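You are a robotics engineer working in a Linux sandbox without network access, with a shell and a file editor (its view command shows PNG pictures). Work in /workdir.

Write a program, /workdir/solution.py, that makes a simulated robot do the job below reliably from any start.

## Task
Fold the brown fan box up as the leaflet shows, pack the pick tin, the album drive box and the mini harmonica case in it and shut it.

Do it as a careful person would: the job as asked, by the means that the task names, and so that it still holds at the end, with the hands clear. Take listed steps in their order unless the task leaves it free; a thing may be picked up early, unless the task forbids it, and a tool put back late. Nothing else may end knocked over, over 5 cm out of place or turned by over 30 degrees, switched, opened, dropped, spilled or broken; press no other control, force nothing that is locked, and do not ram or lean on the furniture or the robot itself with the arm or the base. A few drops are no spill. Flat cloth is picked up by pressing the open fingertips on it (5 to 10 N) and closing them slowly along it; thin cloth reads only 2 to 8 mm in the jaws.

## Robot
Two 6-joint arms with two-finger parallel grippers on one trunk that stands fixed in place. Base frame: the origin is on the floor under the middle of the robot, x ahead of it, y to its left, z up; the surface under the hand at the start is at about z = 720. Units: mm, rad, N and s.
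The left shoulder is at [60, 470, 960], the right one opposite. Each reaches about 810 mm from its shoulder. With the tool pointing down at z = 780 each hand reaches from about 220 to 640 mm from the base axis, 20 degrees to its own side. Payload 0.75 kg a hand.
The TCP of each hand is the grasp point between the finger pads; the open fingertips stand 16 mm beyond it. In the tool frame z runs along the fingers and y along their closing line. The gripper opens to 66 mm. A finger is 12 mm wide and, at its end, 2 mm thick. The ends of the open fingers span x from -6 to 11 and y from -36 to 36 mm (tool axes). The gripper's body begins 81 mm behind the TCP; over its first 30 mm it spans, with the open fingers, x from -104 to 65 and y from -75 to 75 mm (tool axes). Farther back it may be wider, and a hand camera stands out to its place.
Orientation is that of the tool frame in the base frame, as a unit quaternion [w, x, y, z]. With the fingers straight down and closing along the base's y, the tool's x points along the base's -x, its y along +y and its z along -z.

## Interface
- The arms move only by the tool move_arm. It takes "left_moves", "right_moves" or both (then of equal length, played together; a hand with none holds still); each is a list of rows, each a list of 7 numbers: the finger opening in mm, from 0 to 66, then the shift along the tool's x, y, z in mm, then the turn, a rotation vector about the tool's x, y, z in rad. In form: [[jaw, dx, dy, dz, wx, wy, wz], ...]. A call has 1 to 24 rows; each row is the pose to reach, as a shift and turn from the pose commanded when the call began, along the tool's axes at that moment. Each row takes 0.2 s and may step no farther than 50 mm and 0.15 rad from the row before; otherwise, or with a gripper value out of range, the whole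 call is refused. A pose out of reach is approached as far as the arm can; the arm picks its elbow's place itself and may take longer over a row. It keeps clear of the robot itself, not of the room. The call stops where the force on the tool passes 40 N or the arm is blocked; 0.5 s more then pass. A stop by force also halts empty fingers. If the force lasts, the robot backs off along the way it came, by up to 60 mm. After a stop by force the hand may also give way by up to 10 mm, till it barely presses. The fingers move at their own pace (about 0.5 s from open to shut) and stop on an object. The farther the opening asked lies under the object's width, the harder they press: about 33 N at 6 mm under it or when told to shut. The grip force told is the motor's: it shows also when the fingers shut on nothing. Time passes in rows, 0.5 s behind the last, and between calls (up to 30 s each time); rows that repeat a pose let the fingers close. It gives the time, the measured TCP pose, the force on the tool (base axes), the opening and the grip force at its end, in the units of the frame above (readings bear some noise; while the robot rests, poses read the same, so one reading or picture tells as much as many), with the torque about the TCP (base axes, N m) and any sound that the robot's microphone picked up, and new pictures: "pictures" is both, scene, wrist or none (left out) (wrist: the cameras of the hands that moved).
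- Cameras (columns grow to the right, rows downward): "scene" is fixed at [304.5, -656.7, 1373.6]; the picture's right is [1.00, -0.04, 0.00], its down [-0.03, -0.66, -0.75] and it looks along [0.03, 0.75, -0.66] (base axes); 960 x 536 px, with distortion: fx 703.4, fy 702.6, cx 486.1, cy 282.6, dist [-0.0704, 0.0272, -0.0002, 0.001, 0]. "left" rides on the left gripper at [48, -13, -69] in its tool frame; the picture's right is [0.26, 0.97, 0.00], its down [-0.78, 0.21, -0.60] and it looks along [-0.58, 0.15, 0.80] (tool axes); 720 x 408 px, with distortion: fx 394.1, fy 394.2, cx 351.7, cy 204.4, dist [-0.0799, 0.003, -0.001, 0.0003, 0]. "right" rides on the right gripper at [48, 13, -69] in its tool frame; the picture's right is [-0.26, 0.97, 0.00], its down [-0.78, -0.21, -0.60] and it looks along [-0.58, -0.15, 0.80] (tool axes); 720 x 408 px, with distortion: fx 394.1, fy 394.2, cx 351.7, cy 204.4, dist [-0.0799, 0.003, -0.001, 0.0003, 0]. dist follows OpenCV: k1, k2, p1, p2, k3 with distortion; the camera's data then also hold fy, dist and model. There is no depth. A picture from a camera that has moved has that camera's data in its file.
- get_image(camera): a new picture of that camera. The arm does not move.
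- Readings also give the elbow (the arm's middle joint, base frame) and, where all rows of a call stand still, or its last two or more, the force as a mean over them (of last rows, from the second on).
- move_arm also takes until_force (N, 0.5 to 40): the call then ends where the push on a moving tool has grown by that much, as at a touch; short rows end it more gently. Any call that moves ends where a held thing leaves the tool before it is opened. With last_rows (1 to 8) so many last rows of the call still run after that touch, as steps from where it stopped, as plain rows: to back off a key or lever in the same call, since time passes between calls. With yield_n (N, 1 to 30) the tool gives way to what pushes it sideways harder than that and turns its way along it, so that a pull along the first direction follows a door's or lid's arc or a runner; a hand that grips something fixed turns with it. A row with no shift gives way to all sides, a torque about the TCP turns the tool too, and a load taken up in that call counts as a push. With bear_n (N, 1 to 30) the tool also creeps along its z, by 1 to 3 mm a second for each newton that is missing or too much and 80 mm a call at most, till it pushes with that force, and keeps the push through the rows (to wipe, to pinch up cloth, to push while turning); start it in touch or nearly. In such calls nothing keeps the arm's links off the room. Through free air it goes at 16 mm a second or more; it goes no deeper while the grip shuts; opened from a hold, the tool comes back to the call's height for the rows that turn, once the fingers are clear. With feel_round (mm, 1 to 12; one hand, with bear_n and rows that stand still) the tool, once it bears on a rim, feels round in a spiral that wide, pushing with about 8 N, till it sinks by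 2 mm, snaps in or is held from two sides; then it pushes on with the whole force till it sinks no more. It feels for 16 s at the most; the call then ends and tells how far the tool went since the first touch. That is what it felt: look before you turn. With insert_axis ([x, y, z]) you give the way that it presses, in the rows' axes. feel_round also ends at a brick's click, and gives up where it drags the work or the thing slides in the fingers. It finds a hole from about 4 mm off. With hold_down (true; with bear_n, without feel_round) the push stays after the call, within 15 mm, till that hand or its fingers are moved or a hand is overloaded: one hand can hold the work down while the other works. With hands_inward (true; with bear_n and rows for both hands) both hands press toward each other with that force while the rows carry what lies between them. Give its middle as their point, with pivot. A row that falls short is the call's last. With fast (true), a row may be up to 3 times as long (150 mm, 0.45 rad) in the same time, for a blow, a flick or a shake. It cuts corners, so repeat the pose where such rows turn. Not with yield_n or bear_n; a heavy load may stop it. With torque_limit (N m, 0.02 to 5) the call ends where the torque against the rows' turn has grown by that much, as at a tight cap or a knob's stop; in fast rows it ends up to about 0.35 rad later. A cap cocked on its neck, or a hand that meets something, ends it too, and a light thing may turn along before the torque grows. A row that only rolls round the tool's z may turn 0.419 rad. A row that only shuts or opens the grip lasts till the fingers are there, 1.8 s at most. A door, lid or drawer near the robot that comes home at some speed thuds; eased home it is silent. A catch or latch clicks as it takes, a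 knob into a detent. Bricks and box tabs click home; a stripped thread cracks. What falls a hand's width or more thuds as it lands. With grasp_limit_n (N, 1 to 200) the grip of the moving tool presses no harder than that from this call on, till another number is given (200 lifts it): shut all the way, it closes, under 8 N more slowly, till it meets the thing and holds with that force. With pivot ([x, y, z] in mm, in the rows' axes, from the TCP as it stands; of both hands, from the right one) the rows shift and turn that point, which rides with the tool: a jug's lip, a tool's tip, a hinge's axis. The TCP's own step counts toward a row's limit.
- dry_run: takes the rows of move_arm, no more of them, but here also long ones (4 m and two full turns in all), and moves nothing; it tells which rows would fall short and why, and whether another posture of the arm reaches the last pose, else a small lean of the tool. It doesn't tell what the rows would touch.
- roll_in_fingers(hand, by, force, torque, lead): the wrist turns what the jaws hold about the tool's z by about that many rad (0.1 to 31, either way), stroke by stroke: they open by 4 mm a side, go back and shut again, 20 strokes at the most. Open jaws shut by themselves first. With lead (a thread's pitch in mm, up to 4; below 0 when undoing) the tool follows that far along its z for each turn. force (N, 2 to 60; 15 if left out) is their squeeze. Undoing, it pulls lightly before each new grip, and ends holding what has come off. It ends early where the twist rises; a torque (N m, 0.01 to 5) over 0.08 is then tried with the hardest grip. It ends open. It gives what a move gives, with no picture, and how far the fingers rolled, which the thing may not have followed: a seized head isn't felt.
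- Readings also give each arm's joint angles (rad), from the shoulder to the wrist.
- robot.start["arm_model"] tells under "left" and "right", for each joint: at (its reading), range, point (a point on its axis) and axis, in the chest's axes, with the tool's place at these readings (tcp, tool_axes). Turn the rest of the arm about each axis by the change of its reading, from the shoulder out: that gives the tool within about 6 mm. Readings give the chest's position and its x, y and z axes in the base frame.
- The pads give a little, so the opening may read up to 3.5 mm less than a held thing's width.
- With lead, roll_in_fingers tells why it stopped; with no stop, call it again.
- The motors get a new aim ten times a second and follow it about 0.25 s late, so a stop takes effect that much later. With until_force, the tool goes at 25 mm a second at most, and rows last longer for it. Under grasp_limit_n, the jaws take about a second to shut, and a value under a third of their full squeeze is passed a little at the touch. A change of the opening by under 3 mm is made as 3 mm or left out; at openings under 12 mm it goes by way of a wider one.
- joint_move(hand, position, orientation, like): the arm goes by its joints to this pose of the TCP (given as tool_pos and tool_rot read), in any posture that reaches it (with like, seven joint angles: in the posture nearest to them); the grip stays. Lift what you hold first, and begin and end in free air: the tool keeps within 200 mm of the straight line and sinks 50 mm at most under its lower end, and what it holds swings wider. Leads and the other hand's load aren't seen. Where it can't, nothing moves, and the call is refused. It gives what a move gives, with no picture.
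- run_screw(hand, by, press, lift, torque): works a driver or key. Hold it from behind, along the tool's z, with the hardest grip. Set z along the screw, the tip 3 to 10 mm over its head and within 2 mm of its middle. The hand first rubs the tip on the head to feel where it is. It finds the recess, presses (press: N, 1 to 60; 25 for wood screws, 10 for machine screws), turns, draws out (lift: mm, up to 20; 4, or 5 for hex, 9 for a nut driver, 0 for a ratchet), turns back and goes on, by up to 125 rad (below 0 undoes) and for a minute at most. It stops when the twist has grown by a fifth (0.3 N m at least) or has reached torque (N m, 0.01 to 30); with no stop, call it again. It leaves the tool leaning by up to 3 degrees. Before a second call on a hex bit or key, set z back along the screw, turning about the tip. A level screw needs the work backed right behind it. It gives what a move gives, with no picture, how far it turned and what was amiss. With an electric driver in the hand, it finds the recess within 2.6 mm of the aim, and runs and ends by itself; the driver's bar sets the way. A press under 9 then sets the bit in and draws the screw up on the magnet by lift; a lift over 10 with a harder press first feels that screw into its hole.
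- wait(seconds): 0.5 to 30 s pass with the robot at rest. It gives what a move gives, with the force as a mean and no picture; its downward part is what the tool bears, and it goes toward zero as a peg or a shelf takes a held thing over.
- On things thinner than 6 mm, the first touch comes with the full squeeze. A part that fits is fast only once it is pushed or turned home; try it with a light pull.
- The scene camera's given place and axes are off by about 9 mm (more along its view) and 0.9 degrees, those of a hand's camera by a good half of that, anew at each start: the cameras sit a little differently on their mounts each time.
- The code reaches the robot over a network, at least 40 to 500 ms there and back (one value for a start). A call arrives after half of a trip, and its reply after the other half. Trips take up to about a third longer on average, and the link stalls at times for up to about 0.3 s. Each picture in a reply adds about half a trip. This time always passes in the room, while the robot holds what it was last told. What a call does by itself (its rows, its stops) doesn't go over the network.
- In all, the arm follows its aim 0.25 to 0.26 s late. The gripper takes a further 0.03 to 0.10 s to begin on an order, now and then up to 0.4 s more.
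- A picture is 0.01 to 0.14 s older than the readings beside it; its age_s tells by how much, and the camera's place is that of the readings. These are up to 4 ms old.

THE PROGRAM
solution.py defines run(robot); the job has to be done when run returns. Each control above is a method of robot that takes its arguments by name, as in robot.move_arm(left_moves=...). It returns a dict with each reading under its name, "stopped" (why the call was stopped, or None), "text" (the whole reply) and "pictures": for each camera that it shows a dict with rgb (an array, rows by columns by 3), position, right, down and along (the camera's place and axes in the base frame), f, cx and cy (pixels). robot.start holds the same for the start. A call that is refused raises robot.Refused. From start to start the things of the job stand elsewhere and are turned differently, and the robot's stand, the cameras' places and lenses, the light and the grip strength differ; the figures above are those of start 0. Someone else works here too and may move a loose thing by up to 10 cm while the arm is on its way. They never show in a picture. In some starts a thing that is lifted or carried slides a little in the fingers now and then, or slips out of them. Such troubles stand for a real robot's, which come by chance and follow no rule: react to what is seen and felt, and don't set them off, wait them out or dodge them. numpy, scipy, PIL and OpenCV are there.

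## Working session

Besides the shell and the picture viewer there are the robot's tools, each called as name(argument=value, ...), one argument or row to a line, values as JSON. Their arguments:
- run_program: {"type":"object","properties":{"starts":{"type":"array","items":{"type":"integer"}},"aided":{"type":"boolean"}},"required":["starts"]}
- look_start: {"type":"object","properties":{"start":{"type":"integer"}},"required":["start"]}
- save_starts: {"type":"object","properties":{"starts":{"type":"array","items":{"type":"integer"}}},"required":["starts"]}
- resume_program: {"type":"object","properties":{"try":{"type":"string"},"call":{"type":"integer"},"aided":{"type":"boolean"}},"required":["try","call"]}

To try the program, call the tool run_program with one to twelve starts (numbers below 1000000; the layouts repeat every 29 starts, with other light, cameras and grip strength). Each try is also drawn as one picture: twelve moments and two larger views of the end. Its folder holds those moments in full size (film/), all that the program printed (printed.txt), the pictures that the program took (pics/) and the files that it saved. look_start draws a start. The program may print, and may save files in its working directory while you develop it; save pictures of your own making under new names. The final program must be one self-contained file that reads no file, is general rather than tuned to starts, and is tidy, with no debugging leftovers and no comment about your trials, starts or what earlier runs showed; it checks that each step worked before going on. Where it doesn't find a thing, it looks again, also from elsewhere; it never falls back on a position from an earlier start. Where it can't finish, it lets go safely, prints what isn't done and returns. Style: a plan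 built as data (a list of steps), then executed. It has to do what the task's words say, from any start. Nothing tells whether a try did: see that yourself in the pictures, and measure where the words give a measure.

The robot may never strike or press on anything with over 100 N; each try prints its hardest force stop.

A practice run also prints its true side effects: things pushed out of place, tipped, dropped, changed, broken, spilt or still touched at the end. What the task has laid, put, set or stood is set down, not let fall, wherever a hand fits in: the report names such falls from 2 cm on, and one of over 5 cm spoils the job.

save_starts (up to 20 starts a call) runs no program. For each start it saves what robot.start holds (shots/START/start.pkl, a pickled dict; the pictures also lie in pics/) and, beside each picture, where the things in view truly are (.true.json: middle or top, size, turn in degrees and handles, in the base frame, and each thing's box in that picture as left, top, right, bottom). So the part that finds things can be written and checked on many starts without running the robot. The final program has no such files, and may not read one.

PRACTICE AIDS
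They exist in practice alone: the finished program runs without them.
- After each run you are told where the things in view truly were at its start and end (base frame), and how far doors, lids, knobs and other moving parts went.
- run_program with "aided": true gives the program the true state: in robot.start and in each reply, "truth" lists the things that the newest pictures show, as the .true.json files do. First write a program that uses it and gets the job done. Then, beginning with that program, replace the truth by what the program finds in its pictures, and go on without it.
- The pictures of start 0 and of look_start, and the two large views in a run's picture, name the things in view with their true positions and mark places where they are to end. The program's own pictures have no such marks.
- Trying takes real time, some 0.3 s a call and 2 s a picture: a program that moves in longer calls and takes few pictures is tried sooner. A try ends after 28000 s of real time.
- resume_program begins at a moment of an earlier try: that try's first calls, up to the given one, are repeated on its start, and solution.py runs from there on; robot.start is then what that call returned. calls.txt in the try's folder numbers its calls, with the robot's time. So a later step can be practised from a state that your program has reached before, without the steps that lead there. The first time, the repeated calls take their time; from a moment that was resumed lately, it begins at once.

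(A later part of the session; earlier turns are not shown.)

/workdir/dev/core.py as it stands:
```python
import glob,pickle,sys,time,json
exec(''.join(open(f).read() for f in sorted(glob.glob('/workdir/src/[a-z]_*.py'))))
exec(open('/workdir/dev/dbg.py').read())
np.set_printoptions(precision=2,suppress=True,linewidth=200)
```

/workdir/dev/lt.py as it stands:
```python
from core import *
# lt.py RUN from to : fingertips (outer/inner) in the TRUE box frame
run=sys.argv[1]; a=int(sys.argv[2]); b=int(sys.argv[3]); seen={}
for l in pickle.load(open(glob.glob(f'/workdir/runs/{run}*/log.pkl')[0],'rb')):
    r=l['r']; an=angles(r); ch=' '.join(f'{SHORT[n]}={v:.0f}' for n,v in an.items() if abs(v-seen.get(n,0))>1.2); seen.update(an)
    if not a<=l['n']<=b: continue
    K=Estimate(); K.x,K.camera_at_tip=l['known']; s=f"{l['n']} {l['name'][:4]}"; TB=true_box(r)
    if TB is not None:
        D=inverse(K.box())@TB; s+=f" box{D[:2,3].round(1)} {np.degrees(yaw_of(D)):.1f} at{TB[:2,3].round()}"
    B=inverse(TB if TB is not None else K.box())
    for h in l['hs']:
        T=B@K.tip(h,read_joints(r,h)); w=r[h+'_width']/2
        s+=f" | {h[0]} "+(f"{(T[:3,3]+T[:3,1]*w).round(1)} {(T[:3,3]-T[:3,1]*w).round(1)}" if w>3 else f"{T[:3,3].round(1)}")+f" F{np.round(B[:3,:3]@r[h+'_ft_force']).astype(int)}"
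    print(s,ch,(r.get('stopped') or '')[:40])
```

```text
truly, parts that move: brown fan box left side turns from 90 (shut) to 0 (open) degrees: 0 at the start, 0 to 161.3 on the way, 89.9 at the end; brown fan box left front ear turns from 90 (shut) to 0 (open) degrees: -0 at the start, -78.9 to 166.5 on the way, 89.6 at the end; brown fan box left back ear turns from 90 (shut) to 0 (open) degrees: 0 at the start, -78.9 to 162.3 on the way, 90.8 at the end; brown fan box front wall turns from 90 (shut) to 0 (open) degrees: -0 at the start, -0.2 to 90.5 on the way, 89.5 at the end; brown fan box back wall turns from 90 (shut) to 0 (open) degrees: 0.2 at the start, -0.8 to 91.3 on the way, 46.1 at the end; brown fan box wall top turns from 90 (shut) to 0 (open) degrees: -0 at the start, -0.3 to 95.3 on the way, 81.5 at the end; brown fan box left lid wing turns from 90 (shut) to 0 (open) degrees: -0 at the start, -0 to 172 on the way, 102.6 at the end; brown fan box lid flap turns from 90 (shut) to 0 (open) degrees: 0 at the start, 0 to 102.5 on the way, 40.4 at the end
room -171.0 360.0 651.0
!! FAILED shut 370 the lid stands at 2 degrees
!! recover failed the box is not to be seen
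!! FAILED shut 395 the box is not to be seen
!! recover failed the box is not to be seen
!! FAILED shut 427 the lid stands at -0 degrees
!! recover failed the box is not to be seen
!! FAILED shut 452 the box is not to be seen
!! recover failed the box is not to be seen
!! gave up
s-=90 fe-=90 be-=91 s+=89 fe+=90 be+=86 inner=98 top=82 front=90 w+=74 w-=103 flap=39 lid=21 back=47

start 33: the program ran to its end; ended at 889 s after 458 calls; force stops 0; side effects: none; picture: runs/085_start33/film.png
truly, at the start (base frame, mm): brown fan box middle [403.0, 120.0, 721.0], turned -162.0 degrees; pick tin middle [326.0, -253.0, 732.0], turned -94.0 degrees; brown fan box inside top [404.0, 118.0, 723.0], turned -162.0 degrees; album drive box middle [400.0, -253.0, 733.0], turned -90.0 degrees; mini harmonica case middle [470.0, -253.0, 734.0], turned -86.0 degrees; brown fan box right back ear middle [326.0, -2.0, 721.0], turned to 0.0 degrees (shut 90.0, open 0.0); brown fan box right side middle [298.0, 86.0, 721.0], turned to 0.0 degrees (shut 90.0, open 0.0); brown fan box back wall middle [432.0, 31.0, 721.0], turned to -0.0 degrees (shut 90.0, open 0.0); brown fan box right lid wing middle [364.0, -86.0, 721.0], turned to 0.0 degrees (shut 90.0, open 0.0); brown fan box lid middle [458.0, -53.0, 721.0], turned to -0.0 degrees (shut 90.0, open 0.0); brown fan box right front ear middle [269.0, 177.0, 721.0], turned to -0.0 degrees (shut 90.0, open 0.0); brown fan box front wall middle [375.0, 209.0, 721.0], turned to -0.0 degrees (shut 90.0, open 0.0); brown fan box wall top middle [367.0, 235.0, 721.0], turned to -0.0 degrees (shut 90.0, open 0.0); brown fan box left back ear middle [537.0, 65.0, 721.0], turned to 0.0 degrees (shut 90.0, open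 0.0); brown fan box left side middle [509.0, 153.0, 721.0], turned to 0.0 degrees (shut 90.0, open 0.0); merchandise tray middle [398.0, -253.0, 725.0], turned -90.0 degrees
truly, at the end (base frame, mm): brown fan box middle [350.0, -56.0, 721.0], turned -1.0 degrees; folded tour t-shirt middle [431.0, -441.0, 772.0], turned -90.0 degrees; tour t-shirt middle [370.0, 462.0, 757.0], its own corners (two of the hem, then the upper outer ends) [[360.0, 378.0, 722.0], [343.0, 470.0, 722.0], [471.0, 479.0, 721.0], [295.0, 405.0, 721.0]], the middle of its top edge [439.0, 550.0, 727.0], 17% lying open; folded tour t-shirt middle [427.0, -439.0, 751.0], turned -89.0 degrees; merchandise tray middle [398.0, -253.0, 725.0], turned -90.0 degrees; brown fan box wall top middle [349.0, -122.0, 770.0], turned to 87.8 degrees (shut 90.0, open 0.0); brown fan box front wall middle [349.0, -125.0, 746.0], turned to 89.5 degrees (shut 90.0, open 0.0); brown fan box lid flap middle [349.0, -114.0, 749.0], turned to 85.7 degrees (shut 90.0, open 0.0)
truly, parts that move: brown fan box right back ear turns from 90 (shut) to 0 (open) degrees: 0 at the start, -78.6 to 160.3 on the way, 89.5 at the end; brown fan box right side turns from 90 (shut) to 0 (open) degrees: 0 at the start, 0 to 160.9 on the way, 91.6 at the end; brown fan box back wall turns from 90 (shut) to 0 (open) degrees: -0 at the start, -0.8 to 90.6 on the way, 87.5 at the end; brown fan box right lid wing turns from 90 (shut) to 0 (open) degrees: 0 at the start, -0.1 to 172 on the way, 102.3 at the end; brown fan box lid turns from 90 (shut) to 0 (open) degrees: -0 at the start, -0.5 to 93.1 on the way, 93.1 at the end; brown fan box right front ear turns from 90 (shut) to 0 (open) degrees: -0 at the start, -78.7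 to 162 on the way, 89.6 at the end; brown fan box front wall turns from 90 (shut) to 0 (open) degrees: -0 at the start, -0.2 to 90.4 on the way, 89.5 at the end; brown fan box wall top turns from 90 (shut) to 0 (open) degrees: -0 at the start, -0.3 to 97.4 on the way, 87.8 at the end
room -201.0 351.0 600.0
!! FAILED w+ 270 the wing+ stands at 86 degrees
!! FAILED shut 417 the lid stands at -0 degrees
== end @ 458
s-=92 be-=90 fe-=90 s+=92 be+=89 fe+=90 inner=92 top=88 front=90 w+=103 w-=103 flap=86 lid=93 back=87

start 34: the program ran to its end; ended at 887 s after 458 calls; force stops 0; side effects: none; picture: runs/085_start34/film.png
truly, at the start (base frame, mm): brown fan box middle [312.0, 173.0, 721.0], turned -149.0 degrees; pick tin middle [433.0, -182.0, 732.0], turned -90.0 degrees; brown fan box inside top [313.0, 172.0, 723.0], turned -149.0 degrees; album drive box middle [506.0, -176.0, 733.0], turned -85.0 degrees; mini harmonica case middle [576.0, -170.0, 734.0], turned -81.0 degrees; folded tour t-shirt middle [431.0, -391.0, 772.0], turned -90.0 degrees; merchandise tray middle [504.0, -176.0, 725.0], turned -85.0 degrees; folded tour t-shirt middle [427.0, -389.0, 751.0], turned -89.0 degrees; brown fan box back wall middle [360.0, 93.0, 721.0], turned to -0.0 degrees (shut 90.0, open 0.0); brown fan box lid flap middle [448.0, -54.0, 721.0], turned to 0.0 degrees (shut 90.0, open 0.0); brown fan box right lid wing middle [320.0, -36.0, 721.0], turned to 0.0 degrees (shut 90.0, open 0.0); folded tour t-shirt middle [427.0, -395.0, 730.0], turned -91.0 degrees; brown fan box lid middle [405.0, 17.0, 721.0], turned to -0.0 degrees (shut 90.0, open 0.0); brown fan box left back ear middle [455.0, 150.0, 721.0], turned to 0.0 degrees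 (shut 90.0, open 0.0); brown fan box left side middle [408.0, 230.0, 721.0], turned to 0.0 degrees (shut 90.0, open 0.0); brown fan box front wall middle [265.0, 254.0, 721.0], turned to -0.0 degrees (shut 90.0, open 0.0)
truly, at the end (base frame, mm): folded tour t-shirt middle [431.0, -391.0, 772.0], turned -90.0 degrees; tour t-shirt middle [370.0, 512.0, 757.0], its own corners (two of the hem, then the upper outer ends) [[360.0, 428.0, 722.0], [343.0, 520.0, 722.0], [471.0, 529.0, 721.0], [295.0, 455.0, 721.0]], the middle of its top edge [439.0, 600.0, 727.0], 17% lying open; folded tour t-shirt middle [427.0, -389.0, 751.0], turned -89.0 degrees; folded tour t-shirt middle [427.0, -395.0, 730.0], turned -91.0 degrees; merchandise tray middle [510.0, -174.0, 725.0], turned -85.0 degrees; brown fan box front wall middle [357.0, -94.0, 746.0], turned to 89.4 degrees (shut 90.0, open 0.0)
truly, parts that move: brown fan box back wall turns from 90 (shut) to 0 (open) degrees: -0 at the start, -0.8 to 90.5 on the way, 87.4 at the end; brown fan box lid flap turns from 90 (shut) to 0 (open) degrees: 0 at the start, 0 to 125.1 on the way, 86.7 at the end; brown fan box right lid wing turns from 90 (shut) to 0 (open) degrees: 0 at the start, -0.1 to 172 on the way, 102.4 at the end; brown fan box lid turns from 90 (shut) to 0 (open) degrees: -0 at the start, -0.3 to 92.3 on the way, 92.3 at the end; brown fan box left back ear turns from 90 (shut) to 0 (open) degrees: 0 at the start, -78.9 to 160.9 on the way, 89.4 at the end; brown fan box left side turns from 90 (shut) to 0 (open) degrees: 0 at the start, 0 to 161.3 on the way, 90 at the end; brown fan box front wall turns from 90 (shut) to 0 (open) degrees: -0 at the start, -0.1 to 90.4 on the way, 89.4 at the end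; brown fan box left front ear turns from 90 (shut) to 0 (open) degrees: -0 at the start, -78.9 to 166.9 on the way, 89.6 at the end
room -126.0 402.0 588.0
!! FAILED w+ 274 the wing+ stands at 84 degrees
!! FAILED album 393 the fingers missed the item
== end @ 458
s-=90 fe-=91 be-=90 s+=91 fe+=90 be+=90 inner=95 top=85 front=90 w+=103 w-=103 flap=87 lid=92 back=87

start 35: the program ran to its end; ended at 732 s after 387 calls; force stops 0; side effects: none; picture: runs/085_start35/film.png
truly, at the start (base frame, mm): brown fan box middle [391.0, 157.0, 721.0], turned 150.0 degrees; pick tin middle [326.0, -203.0, 732.0], turned -94.0 degrees; brown fan box inside top [390.0, 156.0, 723.0], turned 150.0 degrees; album drive box middle [400.0, -203.0, 733.0], turned -90.0 degrees; mini harmonica case middle [470.0, -203.0, 734.0], turned -86.0 degrees; merchandise tray middle [398.0, -203.0, 725.0], turned -90.0 degrees; folded tour t-shirt middle [431.0, -391.0, 772.0], turned -90.0 degrees; brown fan box left lid wing middle [384.0, -52.0, 721.0], turned to 0.0 degrees (shut 90.0, open 0.0); folded tour t-shirt middle [427.0, -389.0, 751.0], turned -89.0 degrees; brown fan box back wall middle [344.0, 77.0, 721.0], turned to -0.0 degrees (shut 90.0, open 0.0); brown fan box right back ear middle [249.0, 133.0, 721.0], turned to 0.0 degrees (shut 90.0, open 0.0); brown fan box lid flap middle [257.0, -71.0, 721.0], turned to 0.0 degrees (shut 90.0, open 0.0); brown fan box right side middle [295.0, 213.0, 721.0], turned to 0.0 degrees (shut 90.0, open 0.0); folded tour t-shirt middle [427.0, -395.0, 730.0], turned -91.0 degrees; brown fan box lid middle [299.0, 1.0, 721.0], turned to 0.0 degrees (shut 90.0, open 0.0); brown fan box right lid wing middle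 [212.0, 49.0, 721.0], turned to 0.0 degrees (shut 90.0, open 0.0)
truly, at the end (base frame, mm): brown fan box middle [356.0, -42.0, 721.0], turned -2.0 degrees; folded tour t-shirt middle [431.0, -391.0, 772.0], turned -90.0 degrees; tour t-shirt middle [370.0, 512.0, 757.0], its own corners (two of the hem, then the upper outer ends) [[360.0, 428.0, 722.0], [343.0, 520.0, 722.0], [471.0, 529.0, 721.0], [295.0, 455.0, 721.0]], the middle of its top edge [439.0, 600.0, 727.0], 17% lying open; folded tour t-shirt middle [427.0, -389.0, 751.0], turned -89.0 degrees; folded tour t-shirt middle [427.0, -395.0, 730.0], turned -91.0 degrees; merchandise tray middle [398.0, -203.0, 725.0], turned -90.0 degrees; brown fan box wall top middle [354.0, -108.0, 770.0], turned to 86.8 degrees (shut 90.0, open 0.0); brown fan box inner wall middle [355.0, -104.0, 746.0], turned to 92.3 degrees (shut 90.0, open 0.0); brown fan box lid flap middle [355.0, -99.0, 744.0], turned to 84.9 degrees (shut 90.0, open 0.0)
truly, parts that move: brown fan box left lid wing turns from 90 (shut) to 0 (open) degrees: 0 at the start, -0.1 to 172 on the way, 101.8 at the end; brown fan box back wall turns from 90 (shut) to 0 (open) degrees: -0 at the start, -0.8 to 90.5 on the way, 87.6 at the end; brown fan box right back ear turns from 90 (shut) to 0 (open) degrees: 0 at the start, -78.6 to 155.4 on the way, 89.4 at the end; brown fan box lid flap turns from 90 (shut) to 0 (open) degrees: 0 at the start, 0 to 126.9 on the way, 84.9 at the end; brown fan box right side turns from 90 (shut) to 0 (open) degrees: 0 at the start, 0 to 160.9 on the way, 89.8 at the end; brown fan box lid turns from 90 (shut) to 0 (open) degrees: 0 at the start, -0.2 to 94.8 on the way, 94.8 at the end; brown fan box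 right lid wing turns from 90 (shut) to 0 (open) degrees: 0 at the start, 0 to 172 on the way, 102.2 at the end; brown fan box right front ear turns from 90 (shut) to 0 (open) degrees: -0 at the start, -78.7 to 154.4 on the way, 89.6 at the end
room -153.0 402.0 645.0
== end @ 387
s-=89 fe-=91 be-=90 s+=89 fe+=89 be+=90 inner=92 top=87 front=90 w+=103 w-=103 flap=85 lid=95 back=87

start 37: the program ran to its end; ended at 793 s after 401 calls; force stops 0; side effects: none; picture: runs/085_start37/film.png
truly, at the start (base frame, mm): brown fan box middle [392.0, 88.0, 721.0], turned -150.0 degrees; pick tin middle [289.0, -246.0, 732.0], turned -95.0 degrees; brown fan box inside top [392.0, 86.0, 723.0], turned -150.0 degrees; album drive box middle [363.0, -247.0, 733.0], turned -90.0 degrees; mini harmonica case middle [433.0, -247.0, 734.0], turned -86.0 degrees; merchandise tray middle [361.0, -247.0, 725.0], turned -91.0 degrees; folded tour t-shirt middle [431.0, -441.0, 772.0], turned -90.0 degrees; folded tour t-shirt middle [427.0, -439.0, 751.0], turned -89.0 degrees; folded tour t-shirt middle [427.0, -445.0, 730.0], turned -91.0 degrees; brown fan box right lid wing middle [397.0, -122.0, 721.0], turned to 0.0 degrees (shut 90.0, open 0.0); brown fan box front wall middle [345.0, 168.0, 721.0], turned to -0.0 degrees (shut 90.0, open 0.0); brown fan box right side middle [296.0, 32.0, 721.0], turned to 0.0 degrees (shut 90.0, open 0.0); brown fan box right front ear middle [248.0, 115.0, 721.0], turned to -0.0 degrees (shut 90.0, open 0.0); brown fan box wall top middle [331.0, 192.0, 721.0], turned to -0.0 degrees (shut 90.0, open 0.0); brown fan box inner wall middle [318.0, 215.0, 721.0], turned to 0.0 degrees (shut 90.0, open 0.0);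 brown fan box lid flap middle [524.0, -141.0, 721.0], turned to 0.0 degrees (shut 90.0, open 0.0)
truly, at the end (base frame, mm): folded tour t-shirt middle [431.0, -441.0, 772.0], turned -90.0 degrees; tour t-shirt middle [370.0, 462.0, 757.0], its own corners (two of the hem, then the upper outer ends) [[360.0, 378.0, 722.0], [343.0, 470.0, 722.0], [471.0, 479.0, 721.0], [295.0, 405.0, 721.0]], the middle of its top edge [439.0, 550.0, 727.0], 17% lying open; folded tour t-shirt middle [427.0, -439.0, 751.0], turned -89.0 degrees; folded tour t-shirt middle [427.0, -445.0, 730.0], turned -91.0 degrees; merchandise tray middle [361.0, -247.0, 725.0], turned -91.0 degrees; brown fan box wall top middle [359.0, -115.0, 770.0], turned to 79.8 degrees (shut 90.0, open 0.0); brown fan box front wall middle [359.0, -119.0, 746.0], turned to 89.5 degrees (shut 90.0, open 0.0); brown fan box lid flap middle [359.0, -107.0, 751.0], turned to 87.6 degrees (shut 90.0, open 0.0); brown fan box inner wall middle [359.0, -111.0, 747.0], turned to 99.2 degrees (shut 90.0, open 0.0)
truly, parts that move: brown fan box right lid wing turns from 90 (shut) to 0 (open) degrees: 0 at the start, -0.1 to 172 on the way, 102.4 at the end; brown fan box front wall turns from 90 (shut) to 0 (open) degrees: -0 at the start, -0.1 to 90.5 on the way, 89.5 at the end; brown fan box right side turns from 90 (shut) to 0 (open) degrees: 0 at the start, -0.1 to 160.8 on the way, 90.7 at the end; brown fan box right front ear turns from 90 (shut) to 0 (open) degrees: -0 at the start, -78.6 to 160.7 on the way, 89.6 at the end; brown fan box wall top turns from 90 (shut) to 0 (open) degrees: -0 at the start, -0.1 to 87 on the way, 79.8 at the end; brown fan box inner wall turns from 90 (shut) to 0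 (open) degrees: 0 at the start, 0 to 109.7 on the way, 99.2 at the end; brown fan box lid flap turns from 90 (shut) to 0 (open) degrees: 0 at the start, 0 to 126.9 on the way, 87.6 at the end; brown fan box right back ear turns from 90 (shut) to 0 (open) degrees: 0 at the start, -78.5 to 153.6 on the way, 89.5 at the end
room -192.0 357.0 621.0
189 r [ -2 -53  16] e[-2 -1 -6] F[2 3 2] w35 | inner=63 front=90 top=79 stopped in row 8 (right hand): the held thing left the tool; the commanded pose is now the measure
!! FAILED w+ 241 the wing+ stands at 81 degrees
== end @ 401
s-=89 fe-=91 be-=89 s+=91 fe+=90 be+=90 inner=100 top=81 front=90 w+=103 w-=103 flap=88 lid=92 back=88

start 43: the program ran to its end; ended at 906 s after 427 calls; force stops 0; side effects: none; picture: runs/085_start43/film.png
truly, at the start (base frame, mm): brown fan box middle [344.0, 209.0, 721.0], turned -178.0 degrees; pick tin middle [326.0, -153.0, 732.0], turned -94.0 degrees; brown fan box inside top [344.0, 208.0, 723.0], turned -178.0 degrees; album drive box middle [400.0, -153.0, 733.0], turned -90.0 degrees; mini harmonica case middle [470.0, -153.0, 734.0], turned -86.0 degrees; merchandise tray middle [398.0, -153.0, 725.0], turned -90.0 degrees; brown fan box lid flap middle [352.0, -55.0, 721.0], turned to 0.0 degrees (shut 90.0, open 0.0); brown fan box back wall middle [346.0, 116.0, 721.0], turned to -0.0 degrees (shut 90.0, open 0.0); folded tour t-shirt middle [431.0, -341.0, 772.0], turned -90.0 degrees; brown fan box lid middle [349.0, 28.0, 721.0], turned to -0.0 degrees (shut 90.0, open 0.0); brown fan box right back ear middle [236.0, 113.0, 721.0], turned to 0.0 degrees (shut 90.0, open 0.0); folded tour t-shirt middle [427.0, -339.0, 751.0], turned -89.0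 degrees; brown fan box left lid wing middle [449.0, 28.0, 721.0], turned to 0.0 degrees (shut 90.0, open 0.0); brown fan box left back ear middle [457.0, 120.0, 721.0], turned to 0.0 degrees (shut 90.0, open 0.0); brown fan box right lid wing middle [249.0, 22.0, 721.0], turned to 0.0 degrees (shut 90.0, open 0.0); brown fan box right side middle [233.0, 206.0, 721.0], turned to 0.0 degrees (shut 90.0, open 0.0)
truly, at the end (base frame, mm): brown fan box middle [353.0, -25.0, 721.0], turned -1.0 degrees; pick tin middle [396.0, -18.0, 731.0], turned -90.0 degrees; brown fan box inside top [353.0, -24.0, 723.0], turned -1.0 degrees; folded tour t-shirt middle [431.0, -341.0, 772.0], turned -90.0 degrees; tour t-shirt middle [370.0, 562.0, 757.0], its own corners (two of the hem, then the upper outer ends) [[360.0, 478.0, 722.0], [343.0, 570.0, 722.0], [471.0, 579.0, 721.0], [295.0, 505.0, 721.0]], the middle of its top edge [439.0, 650.0, 727.0], 17% lying open; folded tour t-shirt middle [427.0, -345.0, 730.0], turned -91.0 degrees; merchandise tray middle [398.0, -153.0, 725.0], turned -90.0 degrees; brown fan box wall top middle [351.0, -91.0, 770.0], turned to 82.8 degrees (shut 90.0, open 0.0); brown fan box front wall middle [351.0, -95.0, 746.0], turned to 89.5 degrees (shut 90.0, open 0.0)
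truly, parts that move: brown fan box lid flap turns from 90 (shut) to 0 (open) degrees: 0 at the start, 0 to 126.1 on the way, 85 at the end; brown fan box back wall turns from 90 (shut) to 0 (open) degrees: -0 at the start, -1.2 to 90.5 on the way, 87.6 at the end; brown fan box lid turns from 90 (shut) to 0 (open) degrees: -0 at the start, -0.4 to 94.7 on the way, 94.7 at the end; brown fan box right back ear turns from 90 (shut) to 0 (open) degrees: 0 at the start, -78 to 155.1 on the way, 89.5 at the end; brown fan box left lid wing turns from 90 (shut) to 0 (open) degrees: 0 at the start, 0 to 172 on the way, 102.2 at the end; brown fan box left back ear turns from 90 (shut) to 0 (open) degrees: 0 at the start, -78.9 to 160.1 on the way, 89.5 at the end; brown fan box right lid wing turns from 90 (shut) to 0 (open) degrees: 0 at the start, 0 to 172 on the way, 102.4 at the end; brown fan box right side turns from 90 (shut) to 0 (open) degrees: 0 at the start, 0 to 160.7 on the way, 91 at the end
room -96.0 456.0 588.0
!! FAILED w+ 262 the wing+ stands at 82 degrees
== end @ 427
s-=92 be-=90 fe-=90 s+=92 fe+=90 be+=90 inner=97 top=82 front=90 w+=103 w-=103 flap=85 lid=95 back=88

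start 47: the program ran to its end; ended at 886 s after 459 calls; force stops 0; side effects: none; picture: runs/085_start47/film.png
truly, at the start (base frame, mm): brown fan box middle [325.0, 246.0, 721.0], turned -171.0 degrees; pick tin middle [324.0, -153.0, 732.0], turned -93.0 degrees; brown fan box inside top [325.0, 244.0, 723.0], turned -171.0 degrees; album drive box middle [398.0, -152.0, 733.0], turned -89.0 degrees; mini harmonica case middle [468.0, -150.0, 734.0], turned -85.0 degrees; brown fan box back wall middle [340.0, 154.0, 721.0], turned to -0.0 degrees (shut 90.0, open 0.0); brown fan box left back ear middle [449.0, 172.0, 721.0], turned to 0.0 degrees (shut 90.0, open 0.0); merchandise tray middle [396.0, -152.0, 725.0], turned -89.0 degrees; brown fan box left side middle [434.0, 264.0, 721.0], turned to 0.0 degrees (shut 90.0, open 0.0); brown fan box lid middle [354.0, 67.0, 721.0], turned to -0.0 degrees (shut 90.0, open 0.0); brown fan box lid flap middle [368.0, -16.0, 721.0], turned to 0.0 degrees (shut 90.0, open 0.0); brown fan box left lid wing middle [453.0, 80.0, 721.0], turned to 0.0 degrees (shut 90.0, open 0.0); brown fan box right back ear middle [231.0, 136.0, 721.0], turned to 0.0 degrees (shut 90.0, open 0.0); brown fan box right side middle [216.0, 228.0, 721.0], turned to 0.0 degrees (shut 90.0, open 0.0); brown fan box front wall middle [310.0, 338.0, 721.0], turned to -0.0 degrees (shut 90.0, open 0.0); brown fan box right lid wing middle [256.0, 48.0, 721.0], turned to 0.0 degrees (shut 90.0, open 0.0)
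truly, at the end (base frame, mm): brown fan box middle [353.0, -25.0, 721.0], turned 1.0 degrees; pick tin middle [391.0, -21.0, 731.0], turned -90.0 degrees; brown fan box inside top [352.0, -23.0, 723.0], turned 1.0 degrees; album drive box middle [351.0, -21.0, 732.0], turned -88.0 degrees; folded tour t-shirt middle [431.0, -341.0, 772.0], turned -90.0 degrees; folded tour t-shirt middle [427.0, -339.0, 751.0], turned -89.0 degrees; tour t-shirt middle [370.0, 562.0, 757.0], its own corners (two of the hem, then the upper outer ends) [[360.0, 478.0, 722.0], [343.0, 570.0, 722.0], [471.0, 579.0, 721.0], [295.0, 505.0, 721.0]], the middle of its top edge [439.0, 650.0, 727.0], 17% lying open; folded tour t-shirt middle [427.0, -345.0, 730.0], turned -91.0 degrees; merchandise tray middle [395.0, -157.0, 725.0], turned -91.0 degrees; brown fan box wall top middle [354.0, -91.0, 770.0], turned to 85.3 degrees (shut 90.0, open 0.0); brown fan box front wall middle [354.0, -94.0, 746.0], turned to 89.5 degrees (shut 90.0, open 0.0); brown fan box inner wall middle [354.0, -88.0, 746.0], turned to 94.6 degrees (shut 90.0, open 0.0)
truly, parts that move: brown fan box back wall turns from 90 (shut) to 0 (open) degrees: -0 at the start, -0.9 to 90.5 on the way, 87.4 at the end; brown fan box left back ear turns from 90 (shut) to 0 (open) degrees: 0 at the start, -78.3 to 159.8 on the way, 89.4 at the end; brown fan box left side turns from 90 (shut) to 0 (open) degrees: 0 at the start, 0 to 160.8 on the way, 89.3 at the end; brown fan box lid turns from 90 (shut) to 0 (open) degrees: -0 at the start, -0.2 to 92.2 on the way, 92.2 at the end; brown fan box lid flap turns from 90 (shut) to 0 (open) degrees: 0 at the start, 0 to 127.8 on the way, 86.6 at the end; brown fan box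 left lid wing turns from 90 (shut) to 0 (open) degrees: 0 at the start, 0 to 172 on the way, 101.9 at the end; brown fan box right back ear turns from 90 (shut) to 0 (open) degrees: 0 at the start, -78.4 to 154.6 on the way, 89.4 at the end; brown fan box right side turns from 90 (shut) to 0 (open) degrees: 0 at the start, 0 to 160.8 on the way, 90.5 at the end
room -96.0 456.0 588.0
247 r [ -3 -59   7] e[-3  3  0] F[-1 -3  0] w20 | inner=89 top=78 stopped in row 4 (right hand): the held thing left the tool; the commanded pose is now the measured one
!! FAILED w+ 291 the wing+ stands at 86 degrees
!! FAILED harm 413 the fingers missed the item
== end @ 459
s-=89 fe-=91 be-=89 s+=91 fe+=90 be+=90 inner=95 top=85 front=90 w+=103 w-=103 flap=87 lid=92 back=87

start 48: the program ran to its end; ended at 843 s after 424 calls; force stops 0; side effects: none; picture: runs/085_start48/film.png
truly, at the start (base frame, mm): brown fan box middle [353.0, 208.0, 721.0], turned 175.0 degrees; pick tin middle [326.0, -153.0, 732.0], turned -94.0 degrees; brown fan box inside top [352.0, 206.0, 723.0], turned 175.0 degrees; album drive box middle [400.0, -153.0, 733.0], turned -90.0 degrees; mini harmonica case middle [470.0, -153.0, 734.0], turned -86.0 degrees; brown fan box lid flap middle [331.0, -56.0, 721.0], turned to 0.0 degrees (shut 90.0, open 0.0); merchandise tray middle [398.0, -153.0, 725.0], turned -90.0 degrees; brown fan box lid middle [338.0, 27.0, 721.0], turned to -0.0 degrees (shut 90.0, open 0.0); brown fan box left lid wing middle [437.0, 16.0, 721.0], turned to 0.0 degrees (shut 90.0, open 0.0); brown fan box back wall middle [345.0, 115.0, 721.0], turned to -0.0 degrees (shut 90.0, open 0.0); brown fan box right lid wing middle [238.0, 32.0, 721.0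], turned to 0.0 degrees (shut 90.0, open 0.0); brown fan box right back ear middle [235.0, 124.0, 721.0], turned to 0.0 degrees (shut 90.0, open 0.0); brown fan box right side middle [242.0, 217.0, 721.0], turned to 0.0 degrees (shut 90.0, open 0.0); folded tour t-shirt middle [431.0, -341.0, 772.0], turned -90.0 degrees; folded tour t-shirt middle [427.0, -339.0, 751.0], turned -89.0 degrees; brown fan box front wall middle [360.0, 301.0, 721.0], turned to -0.0 degrees (shut 90.0, open 0.0)
truly, at the end (base frame, mm): brown fan box middle [351.0, -30.0, 721.0], turned 0.0 degrees; brown fan box inside top [351.0, -28.0, 723.0], turned 0.0 degrees; folded tour t-shirt middle [431.0, -341.0, 772.0], turned -90.0 degrees; folded tour t-shirt middle [427.0, -339.0, 751.0], turned -89.0 degrees; tour t-shirt middle [370.0, 562.0, 757.0], its own corners (two of the hem, then the upper outer ends) [[360.0, 478.0, 722.0], [343.0, 570.0, 722.0], [471.0, 579.0, 721.0], [295.0, 505.0, 721.0]], the middle of its top edge [439.0, 650.0, 727.0], 17% lying open; folded tour t-shirt middle [427.0, -345.0, 730.0], turned -91.0 degrees; merchandise tray middle [398.0, -156.0, 725.0], turned -90.0 degrees; brown fan box wall top middle [350.0, -96.0, 770.0], turned to 85.6 degrees (shut 90.0, open 0.0); brown fan box front wall middle [350.0, -99.0, 746.0], turned to 89.4 degrees (shut 90.0, open 0.0); brown fan box inner wall middle [350.0, -92.0, 746.0], turned to 93.5 degrees (shut 90.0, open 0.0)
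truly, parts that move: brown fan box lid flap turns from 90 (shut) to 0 (open) degrees: 0 at the start, 0 to 128 on the way, 84.8 at the end; brown fan box lid turns from 90 (shut) to 0 (open) degrees: -0 at the start, -0.3 to 94.9 on the way, 94.9 at the end; brown fan box left lid wing turns from 90 (shut) to 0 (open) degrees: 0 at the start, 0 to 172 on the way, 102.3 at the end; brown fan box back wall turns from 90 (shut) to 0 (open) degrees: -0 at the start, -0.9 to 90.5 on the way, 87.6 at the end; brown fan box right lid wing turns from 90 (shut) to 0 (open) degrees: 0 at the start, 0 to 172 on the way, 102.4 at the end; brown fan box right back ear turns from 90 (shut) to 0 (open) degrees: 0 at the start, -78.3 to 156.6 on the way, 89.4 at the end; brown fan box right side turns from 90 (shut) to 0 (open) degrees: 0 at the start, 0 to 160.8 on the way, 89.8 at the end; brown fan box front wall turns from 90 (shut) to 0 (open) degrees: -0 at the start, -0.2 to 90.5 on the way, 89.4 at the end
room -102.0 450.0 597.0
== end @ 424
s-=90 fe-=91 be-=90 s+=91 fe+=89 be+=90 inner=94 top=84 front=90 w+=103 w-=103 flap=85 lid=95 back=88

start 49: the program ran to its end; ended at 817 s after 442 calls; force stops 0; side effects: none; picture: runs/085_start49/film.png
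truly, at the start (base frame, mm): brown fan box middle [317.0, 244.0, 721.0], turned -169.0 degrees; pick tin middle [305.0, -157.0, 732.0], turned -94.0 degrees; brown fan box inside top [318.0, 242.0, 723.0], turned -169.0 degrees; album drive box middle [379.0, -156.0, 733.0], turned -89.0 degrees; mini harmonica case middle [449.0, -155.0, 734.0], turned -85.0 degrees; merchandise tray middle [377.0, -156.0, 725.0], turned -89.0 degrees; brown fan box lid flap middle [366.0, -17.0, 721.0], turned to 0.0 degrees (shut 90.0, open 0.0); brown fan box lid middle [351.0, 65.0, 721.0], turned to -0.0 degrees (shut 90.0, open 0.0); brown fan box right lid wing middle [253.0, 44.0, 721.0], turned to 0.0 degrees (shut 90.0, open 0.0); brown fan box back wall middle [334.0, 152.0, 721.0], turned to -0.0 degrees (shut 90.0, open 0.0); brown fan box right back ear middle [226.0, 132.0, 721.0], turned to 0.0 degrees (shut 90.0, open 0.0); folded tour t-shirt middle [431.0, -341.0, 772.0], turned -90.0 degrees; brown fan box right side middle [208.0, 223.0, 721.0], turned to 0.0 degrees (shut 90.0, open 0.0); brown fan box left lid wing middle [450.0, 81.0, 721.0], turned to 0.0 degrees (shut 90.0, open 0.0); brown fan box left back ear middle [443.0, 173.0, 721.0], turned to 0.0 degrees (shut 90.0, open 0.0); folded tour t-shirt middle [427.0, -339.0, 751.0], turned -89.0 degrees
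truly, at the end (base frame, mm): brown fan box middle [355.0, -25.0, 721.0], turned 1.0 degrees; pick tin middle [400.0, -18.0, 731.0], turned -89.0 degrees; brown fan box inside top [355.0, -23.0, 723.0], turned 1.0 degrees; album drive box middle [358.0, -17.0, 732.0], turned -84.0 degrees; folded tour t-shirt middle [431.0, -341.0, 772.0], turned -90.0 degrees; folded tour t-shirt middle [427.0, -339.0, 751.0], turned -89.0 degrees; tour t-shirt middle [370.0, 562.0, 757.0], its own corners (two of the hem, then the upper outer ends) [[360.0, 478.0, 722.0], [343.0, 570.0, 722.0], [471.0, 579.0, 721.0], [295.0, 505.0, 721.0]], the middle of its top edge [439.0, 650.0, 727.0], 17% lying open; folded tour t-shirt middle [427.0, -345.0, 730.0], turned -91.0 degrees; merchandise tray middle [377.0, -156.0, 725.0], turned -89.0 degrees; brown fan box wall top middle [356.0, -91.0, 770.0], turned to 87.1 degrees (shut 90.0, open 0.0); brown fan box front wall middle [356.0, -94.0, 746.0], turned to 89.4 degrees (shut 90.0, open 0.0)
truly, parts that move: brown fan box lid flap turns from 90 (shut) to 0 (open) degrees: 0 at the start, 0 to 129.3 on the way, 86.9 at the end; brown fan box lid turns from 90 (shut) to 0 (open) degrees: -0 at the start, -0.2 to 92.3 on the way, 92.3 at the end; brown fan box right lid wing turns from 90 (shut) to 0 (open) degrees: 0 at the start, -0.1 to 172 on the way, 102.3 at the end; brown fan box back wall turns from 90 (shut) to 0 (open) degrees: -0 at the start, -0.9 to 90.5 on the way, 87.4 at the end; brown fan box right back ear turns from 90 (shut) to 0 (open) degrees: 0 at the start, -78.7 to 155.1 on the way, 89.5 at the end; brown fan box right side turns from 90 (shut) to 0 (open) degrees: 0 at the start, 0 to 160.9 on the way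, 90.8 at the end; brown fan box left lid wing turns from 90 (shut) to 0 (open) degrees: 0 at the start, 0 to 172 on the way, 102.1 at the end; brown fan box left back ear turns from 90 (shut) to 0 (open) degrees: 0 at the start, -78.2 to 156.6 on the way, 89.4 at the end
room -102.0 450.0 633.0
223 r [ -3 -60   3] e[-3  2 -5] F[ 0 -1  1] w20 | inner=87 front=89 top=80 fe-=90 stopped in row 4 (right hand): the held thing left the tool; the commanded pose is now t
!! FAILED w+ 272 the wing+ stands at 82 degrees
== end @ 442
s-=90 fe-=90 be-=90 s+=92 fe+=90 be+=90 inner=92 top=87 front=90 w+=103 w-=102 flap=87 lid=92 back=88

start 50: the program ran to its end; ended at 803 s after 453 calls; force stops 0; side effects: none; picture: runs/085_start50/film.png
truly, at the start (base frame, mm): brown fan box middle [442.0, 77.0, 721.0], turned -22.0 degrees; pick tin middle [325.0, -300.0, 732.0], turned -93.0 degrees; brown fan box inside top [443.0, 78.0, 723.0], turned -22.0 degrees; album drive box middle [399.0, -299.0, 733.0], turned -89.0 degrees; mini harmonica case middle [469.0, -297.0, 734.0], turned -85.0 degrees; merchandise tray middle [397.0, -299.0, 725.0], turned -89.0 degrees; folded tour t-shirt middle [431.0, -491.0, 772.0], turned -90.0 degrees; folded tour t-shirt middle [427.0, -489.0, 751.0], turned -89.0 degrees; brown fan box front wall middle [407.0, -10.0, 721.0], turned to -0.0 degrees (shut 90.0, open 0.0); brown fan box left side middle [340.0, 118.0, 721.0], turned to 0.0 degrees (shut 90.0, open 0.0); brown fan box wall top middle [396.0, -35.0, 721.0], turned to -0.0 degrees (shut 90.0, open 0.0); brown fan box inner wall middle [386.0, -60.0, 721.0], turned to 0.0 degrees (shut 90.0, open 0.0); folded tour t-shirt middle [427.0, -495.0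, 730.0], turned -91.0 degrees; brown fan box left back ear middle [375.0, 204.0, 721.0], turned to 0.0 degrees (shut 90.0, open 0.0); brown fan box back wall middle [477.0, 163.0, 721.0], turned to -0.0 degrees (shut 90.0, open 0.0); brown fan box right front ear middle [508.0, -53.0, 721.0], turned to -0.0 degrees (shut 90.0, open 0.0)
truly, at the end (base frame, mm): tour t-shirt middle [370.0, 412.0, 757.0], its own corners (two of the hem, then the upper outer ends) [[360.0, 328.0, 722.0], [343.0, 420.0, 722.0], [471.0, 429.0, 721.0], [295.0, 355.0, 721.0]], the middle of its top edge [439.0, 500.0, 727.0], 17% lying open; folded tour t-shirt middle [431.0, -491.0, 772.0], turned -90.0 degrees; folded tour t-shirt middle [427.0, -489.0, 751.0], turned -89.0 degrees; folded tour t-shirt middle [427.0, -495.0, 730.0], turned -91.0 degrees; merchandise tray middle [422.0, -294.0, 725.0], turned -89.0 degrees; brown fan box wall top middle [364.0, -143.0, 770.0], turned to 85.7 degrees (shut 90.0, open 0.0); brown fan box front wall middle [364.0, -146.0, 746.0], turned to 89.4 degrees (shut 90.0, open 0.0); brown fan box inner wall middle [364.0, -139.0, 746.0], turned to 93.4 degrees (shut 90.0, open 0.0); brown fan box lid flap middle [364.0, -134.0, 749.0], turned to 86.7 degrees (shut 90.0, open 0.0); brown fan box lid middle [363.0, -70.0, 769.0], turned to 93.0 degrees (shut 90.0, open 0.0)
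truly, parts that move: brown fan box front wall turns from 90 (shut) to 0 (open) degrees: -0 at the start, -0.1 to 90.5 on the way, 89.4 at the end; brown fan box left side turns from 90 (shut) to 0 (open) degrees: 0 at the start, 0 to 161 on the way, 90 at the end; brown fan box wall top turns from 90 (shut) to 0 (open) degrees: -0 at the start, -1 to 98.9 on the way, 85.7 at the end; brown fan box inner wall turns from 90 (shut) to 0 (open) degrees: 0 at the start, 0 to 109.7 on the way, 93.4 at the end; brown fan box left back ear turns from 90 (shut) to 0 (open) degrees: 0 at the start, -78.9 to 161 on the way, 89.4 at the end; brown fan box back wall turns from 90 (shut) to 0 (open) degrees: -0 at the start, -1.1 to 90.5 on the way, 87.5 at the end; brown fan box right front ear turns from 90 (shut) to 0 (open) degrees: -0 at the start, -78.9 to 161.1 on the way, 89.6 at the end; brown fan box left lid wing turns from 90 (shut) to 0 (open) degrees: 0 at the start, 0 to 172 on the way, 101.7 at the end
room -228.0 309.0 585.0
!! FAILED w+ 269 the wing+ stands at 82 degrees
!! FAILED album 391 the fingers missed the item
== end @ 453
s-=90 be-=90 fe-=89 s+=92 be+=90 fe+=90 inner=94 top=86 front=89 w+=103 w-=102 flap=87 lid=93 back=87
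```

```bash
cd /workdir/dev && grep -n "== w+" -A14 ../runs/085_start37/full.txt | cut -c1-150; python lt.py 085_start37 216 238 | cut -c1-190
```

```text
100:== w+ @ 205
101-   see l309/0/5   off[-0.  -2.6] -0.1
102-   see l133/0/0   off[ 0.2 -2.9] 0.1
103-225 l [ 43 160  30] e[-35 -20  -7] F[ 6 -4 -3] w66 | w+=18 
104-228 l [ 46 179  36] e[-4 -1  0] F[12 -3 -4] w66 | w+=112 
105-229 l [ 24 175  28] e[-6 -4  1] F[ 6 -2  1] w66 | w+=150 
106-230 l [ -1 174   9] e[-28  -6 -13] F[0 1 4] w66 | w+=78 
107-   see l96/1/5   off[-0.3 -2.1] 0.0
108-!! FAILED w+ 241 the wing+ stands at 81 degrees
109-   see r228/0/2   off[-0.7 -3.8] -0.0
110-251 r [ -1 -66  26] e[-1 -1 -1] F[1 1 5] w9 | inner=98 box[1 3] 0 tilt 1 
111-   see r245/0/2   off[-0.7 -4.1] -0.5 be-=87±2(91)
112-   see l111/0/0   off[ 0.3 -2.4] -0.3 be-=87±2(91)
113-263 l [ 40 173  35] e[-10  -6  -1] F[10 -5 -5] w66 | w+=116 top=82 
114-264 l [ 20 174  26] e[-10  -6  -1] F[ 6 -2  2] w66 | w+=150 
216 move box[2.2 1. ] 0.0 at[391. -42.] | l [-12.   -6.7 227.3] [ 53.9  -6.9 227.5] F[-5  5  0]  
217 join box[-0.2  2.6] 0.1 at[391. -42.] | l [-44.  480.6 324.1] [-39.  414.9 324.8] F[ 6 -2  2]  
218 join box[0.1 2.6] 0.1 at[391. -42.] | r [-17.6 148.7 127.2] [-17.6 123.  112.4] F[-6 -8  1]  
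219 move box[-0.5  2.4] -0.2 at[391. -42.] | r [-17.7 133.9   1.7] F[ 0  0 16]  
220 join box[-0.5  2.1] -0.2 at[391. -42.] | l [-17.  240.3 166.5] [ 48.9 240.2 166.1] F[-6  3  0]  
221 move box[-0.5  2.1] -0.2 at[391. -42.] | l [-16.6 240.2 166.1] [ 49.3 240.2 165.8] F[-5  4  1]  
222 join box[-0.2  2.9] -0.1 at[391. -42.] | l [ 60.9 173.5 124.5] [125.4 182.4 114.5] F[-8  4  1]  
223 move box[-0.1  2.6] 0.1 at[391. -43.] | l [ 63.3 173.7  10.4] [127.7 182.2   0.8] F[ 2 -1  6] | r [-17.6 134.2   0.7] F[ 1  1 14]  
224 move box[0.5 3.1] 0.5 at[391. -42.] | l [ 59.4 175.3  11.2] [124.3 182.2   0.9] F[15  1  1] | r [-17.5 134.4   1.1] F[-8  2 20]  
225 move box[6.4 0.4] 0.2 at[397. -45.] | l [  4.9 157.6  36.2] [ 69.5 160.7  23.4] F[ 6 -4 -3] | r [-16.7 134.    0.8] F[-7  0 18] w+=18 
226 move box[6.4 0.4] 0.2 at[397. -45.] | l [ 60.  174.2  24.4] [124.5 182.5  14.2] F[-7  3  3] | r [-17.2 133.7   0.8] F[ 3  2 15]  
227 move box[6.4 0.4] 0.2 at[397. -45.] | l [ 58.3 174.1  13.6] [122.9 182.6   3.5] F[-1  0  2] | r [-17.2 133.7   0.8] F[ 3  2 14]  
228 move box[6.5 0.2] 0.5 at[397. -45.] | l [  9.  174.5  41.4] [ 73.7 181.5  30.7] F[12 -4 -4] | r [-16.8 133.9   1.4] F[-5 -3 16] w+=112 
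229 move box[ 6.5 -0.1] 0.5 at[397. -45.] | l [-13.7 172.1  32.8] [ 51.1 178.7  22.7] F[ 6 -2  1] | r [-16.9 133.8   1.4] F[ 2  5 15] w+=150 
230 move box[ 6.5 -0.1] 0.5 at[397. -45.] | l [-38.  171.5  15.3] [ 26.5 176.3   2.8] F[0 1 4] | r [-16.4 134.2   2. ] F[-6 -4 17] w+=78 
231 move box[ 6.5 -0.1] 0.5 at[397. -45.] | l [-38.  168.9  18.3] [ 26.4 172.9   4.9] F[-6  4  2] | r [-16.5 133.8   1.5] F[-8 -2 18]  
232 move box[ 6.5 -0.1] 0.5 at[397. -45.] | l [-32.1 167.7  13.9] [ 30.5 171.8   2.1] F[-13   6  16] | r [-16.8 133.9   1.3] F[ 0  3 14]  
233 move box[ 6.5 -0.1] 0.5 at[397. -45.] | l [-32.5 165.6  18.8] [ 32.  169.2   5.7] F[-6  4  2] | r [-16.4 134.1   1.5] F[-3  5 16]  
234 move box[ 6.5 -0.1] 0.5 at[397. -45.] | l [-26.1 166.1  14. ] [ 36.3 169.9   2.3] F[-12   7  18] | r [-16.8 134.1   1.2] F[ 0  1 15]  
235 move box[ 6.5 -0.1] 0.5 at[397. -45.] | l [-26.3 166.6  15.7] [ 37.3 170.1   2.8] F[-8  7 11] | r [-16.8 134.1   1.2] F[-7 -3 18]  
236 move box[ 7.5 -0.8] 0.5 at[398. -46.] | l [-25.2 166.5  15.3] [ 37.8 170.    2.2] F[-10   8  15] | r [-15.6 133.6   1.2] F[-7 -2 17]  
237 move box[ 8.4 -1.8] -0.0 at[399. -47.] | l [-25.4 166.7  15.1] [ 37.2 170.5   2.2] F[-12   8  18] | r [-16.6 133.8   1.1] F[-7 -2 17]  
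238 move box[ 8.4 -1.8] -0.0 at[399. -47.] | l [ 33.  178.4  61.3] [ 97.5 187.3  51.3] F[-7  5  2] | r [-17.5 133.6   0.4] F[ 5  4 15]  
```

```bash
cd /workdir/dev && for s in 34 47 50 44; do echo "--- $s"; sed -n '/== tin/,/== shut/p' ../runs/085_start$s/full.txt | grep -v "see " | cut -c1-170; done
```

```text
--- 34
== tin @ 355
360 r [  0 -65  27] e[0 0 0] F[ 2  2 -2] w30 | lid=8 
370 r [41  5 80] e[-2  1  1] F[-6 -7  1] w41 |  pic->[41  6 85] y-90 
371 r [40  4 32] e[-3  0 -1] F[-1  0  2] w41 |  pic->[40  5 38] y-90 
372 r [44  5  6] e[-2  1 -1] F[-7 -6  3] w41 | back=41 pic->[42  6 12] y-90 
373 r [46  5  6] e[0 1 0] F[-1 -1  2] w47 | s+=91 pic->[39  8 11] y-89 box[12 -1] 2 
== album @ 377
380 r [ -2 -67  24] e[-2 -2 -3] F[2 2 6] w9 | inner=95 
381 r [ -1 -65  24] e[-1  0 -3] F[6 6 0] w9 |  pic->[40  8 12] y-92 t1 box[5 1] 0 tilt 1 
392 r [ 158 -153   22] e[ 5  4 13] F[-5 -3 18] w55 |  alb->[ 132 -162   13] y-87 
393 r [ 159 -150   21] e[ 6  7 12] F[-4 -1 15] w0 |  alb->[ 160 -157   13] y-86 min->[ 228 -149   14] y-81 mer->[ 510 -174  725] y-85 
!! FAILED album 393 the fingers missed the item
407 r [-10   4  78] e[-1  0 -1] F[-5 -6  2] w35 |  alb->[-10   8  83] y-90 
408 r [-10   3  33] e[-1 -1 -1] F[1 2 4] w35 |  alb->[-10   7  37] y-90 
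409 r [-9  5  7] e[-1  1  1] F[-6 -6  5] w35 |  alb->[-9  9 12] y-90 
413 r [ 21  -1 171] e[2 0 2] F[ 3  3 -2] w66 |  pic->[44  9 11] y-90 
== harm @ 413
424 r [-53   5  79] e[-3  1  0] F[ 5  9 -4] w29 |  min->[-53   8  84] y-90 
425 r [-54   2  30] e[-4 -2 -4] F[-1 -3  2] w29 |  min->[-54   6  36] y-90 t1 
426 r [-47   5   8] e[0 1 2] F[-4 -6  7] w29 |  min->[-47  10  15] y-90 t1 
427 r [-47   6   7] e[0 2 0] F[-2 -3  2] w35 | s-=90 
431 r [ 21  -3 171] e[ 2 -1  2] F[-1  1 -4] w66 |  alb->[ 1 11 12] y-87 
== shut @ 431
--- 47
== tin @ 368
371 r [  0 -64  27] e[0 1 0] F[0 0 5] w8 | top=84 box[-4 -1] 0 tilt 1 
387 r [42  3 77] e[-1 -1 -2] F[-7 -8  1] w41 |  pic->[41  3 83] y-90 
388 r [42  4 34] e[-1  0  0] F[2 1 2] w41 |  pic->[42  4 39] y-89 
389 r [42  3  5] e[-2 -1 -1] F[-7 -8  4] w41 |  pic->[41  4 12] y-89 
== album @ 394
401 r [-13   5  78] e[-2  1 -1] F[-5 -8  0] w35 |  alb->[-13   3  80] y-87 t1 
402 r [-13   4  33] e[-2  0 -1] F[0 0 2] w35 |  alb->[-13   3  34] y-87 t1 
403 r [-10   5  10] e[-1  1  4] F[-5 -8  9] w35 |  pic->[37  5 11] y-88 alb->[-11   3  12] y-87 t1 
== harm @ 407
412 r [ 107 -153    7] e[-2 -2 -2] F[-6 -3  3] w48 |  min->[  46 -154   14] y-86 
!! FAILED harm 413 the fingers missed the item
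426 r [  43 -154    7] e[-2  0 -2] F[ 0 -1  4] w29 |  min->[  43 -154   14] y-87 
427 r [-54   3  77] e[-2 -1 -2] F[-5 -7  1] w29 |  min->[-55   4  85] y-87 
428 r [-53   3  32] e[-1 -1 -1] F[1 1 2] w29 |  min->[-54   4  40] y-87 
429 r [-51   5   8] e[0 1 2] F[-5 -9  8] w29 | back=40 min->[-49   5  16] y-87 
430 r [-52   4   8] e[0 0 2] F[1 0 0] w35 | s-=89 pic->[39  6 11] y-89 alb->[-1  5 12] y-88 min->[-47   6  13] y-87 box[-9 -2] -2 
== shut @ 434
--- 50
== tin @ 362
365 r [ -1 -66  27] e[-1 -1  0] F[0 0 6] w9 | lid=8 box[ 5 -4] 0 tilt 1 
379 r [42  4 78] e[-1  0 -1] F[-5 -6  1] w41 |  pic->[42  6 84] y-89 
380 r [40  5 34] e[-3  1  1] F[1 1 2] w41 |  pic->[41  6 40] y-89 
381 r [43  4  6] e[-2  0  0] F[-5 -4  4] w41 |  pic->[44  6 13] y-89 t1 
== album @ 385
390 r [  29 -234   18] e[-2  0  9] F[-14  -7  33] w55 |  alb->[   2 -228   13] y-89 
391 r [  34 -229   18] e[3 6 9] F[-7 -2 23] w0 |  alb->[  32 -222   13] y-89 min->[ 115 -233   14] y-85 mer->[ 422 -294  725] y-89 
!! FAILED album 391 the fingers missed the item
405 r [-8  4 77] e[-1  0 -2] F[-5 -6  0] w35 |  alb->[-9  9 84] y-88 t1 
406 r [-9  4 31] e[-2  0 -2] F[ 0 -1  2] w35 |  alb->[-9  8 37] y-88 
407 r [-6  5  6] e[-1  1  0] F[-3 -5  4] w35 |  alb->[-7  8 12] y-88 
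408 r [-5  5  6] e[ 1  1 -1] F[-5 -5  2] w41 |  pic->[44  7 11] y-87 
== harm @ 412
421 r [-50   4  78] e[-2  0 -1] F[-5 -6  0] w29 |  min->[-50   6  84] y-88 
422 r [-50   4  31] e[-2  0 -2] F[1 2 3] w29 |  min->[-50   5  38] y-88 t1 
423 r [-47   5   7] e[0 1 0] F[-3 -5  5] w29 |  min->[-46   7  14] y-88 t1 
424 r [-47   4   6] e[ 0  0 -1] F[-3 -2  3] w35 | s-=90 alb->[ 1  9 12] y-85 
== shut @ 428
--- 44
== tin @ 346
361 r [43  3 80] e[ 0 -1  1] F[-7 -8  1] w41 |  pic->[42  6 87] y-90 t1 
362 r [43  2 32] e[ 0 -2 -1] F[0 0 2] w41 |  pic->[42  5 39] y-90 
363 r [42  2  4] e[-1 -2 -2] F[-5 -7  3] w41 |  pic->[41  6 12] y-90 
== album @ 367
373 r [   9 -166    7] e[-2  0 -2] F[-2 -1  5] w35 |  alb->[  11 -165   13] y-96 
374 r [-13   2  77] e[-3 -2 -2] F[-6 -8  1] w35 |  alb->[-13   2  85] y-88 t1 
375 r [-11   3  32] e[-1 -1 -2] F[2 0 2] w35 |  alb->[-11   3  39] y-88 
376 r [-11   4   5] e[-2  0 -1] F[-6 -6  4] w35 |  alb->[-11   4  13] y-88 
377 r [-10   4   6] e[-1  0  0] F[-3 -3  0] w41 |  pic->[42  7 11] y-90 
== harm @ 381
388 r [  57 -145   82] e[ 109 -149    3] F[-1  0  0] w0 |  min->[  84 -178   14] y-104 stopped in row 7 (right hand): the held thing left the tool; the commanded pose is 
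!! FAILED harm 388 the arm was stopped: stopped in row 7 (right hand): the held thing left the tool; the commanded pose is now the measured one
402 r [-53   5  78] e[-1  1 -1] F[-4 -7  2] w29 |  min->[-53   6  87] y-88 t1 
403 r [-53   4  31] e[-1  0 -2] F[2 1 2] w29 |  min->[-53   5  40] y-88 t1 
404 r [-52   5   8] e[0 1 2] F[-2 -3  4] w29 | s-=90 pic->[41  7 11] y-92 min->[-48   7  17] y-88 t1 box[-7 -3] -2 
405 r [-51   5   8] e[1 1 2] F[-1 -3  0] w35 |  alb->[ 2  7 12] y-87 min->[-45   6  13] y-89 box[-10  -4] -3 
== shut @ 408
```

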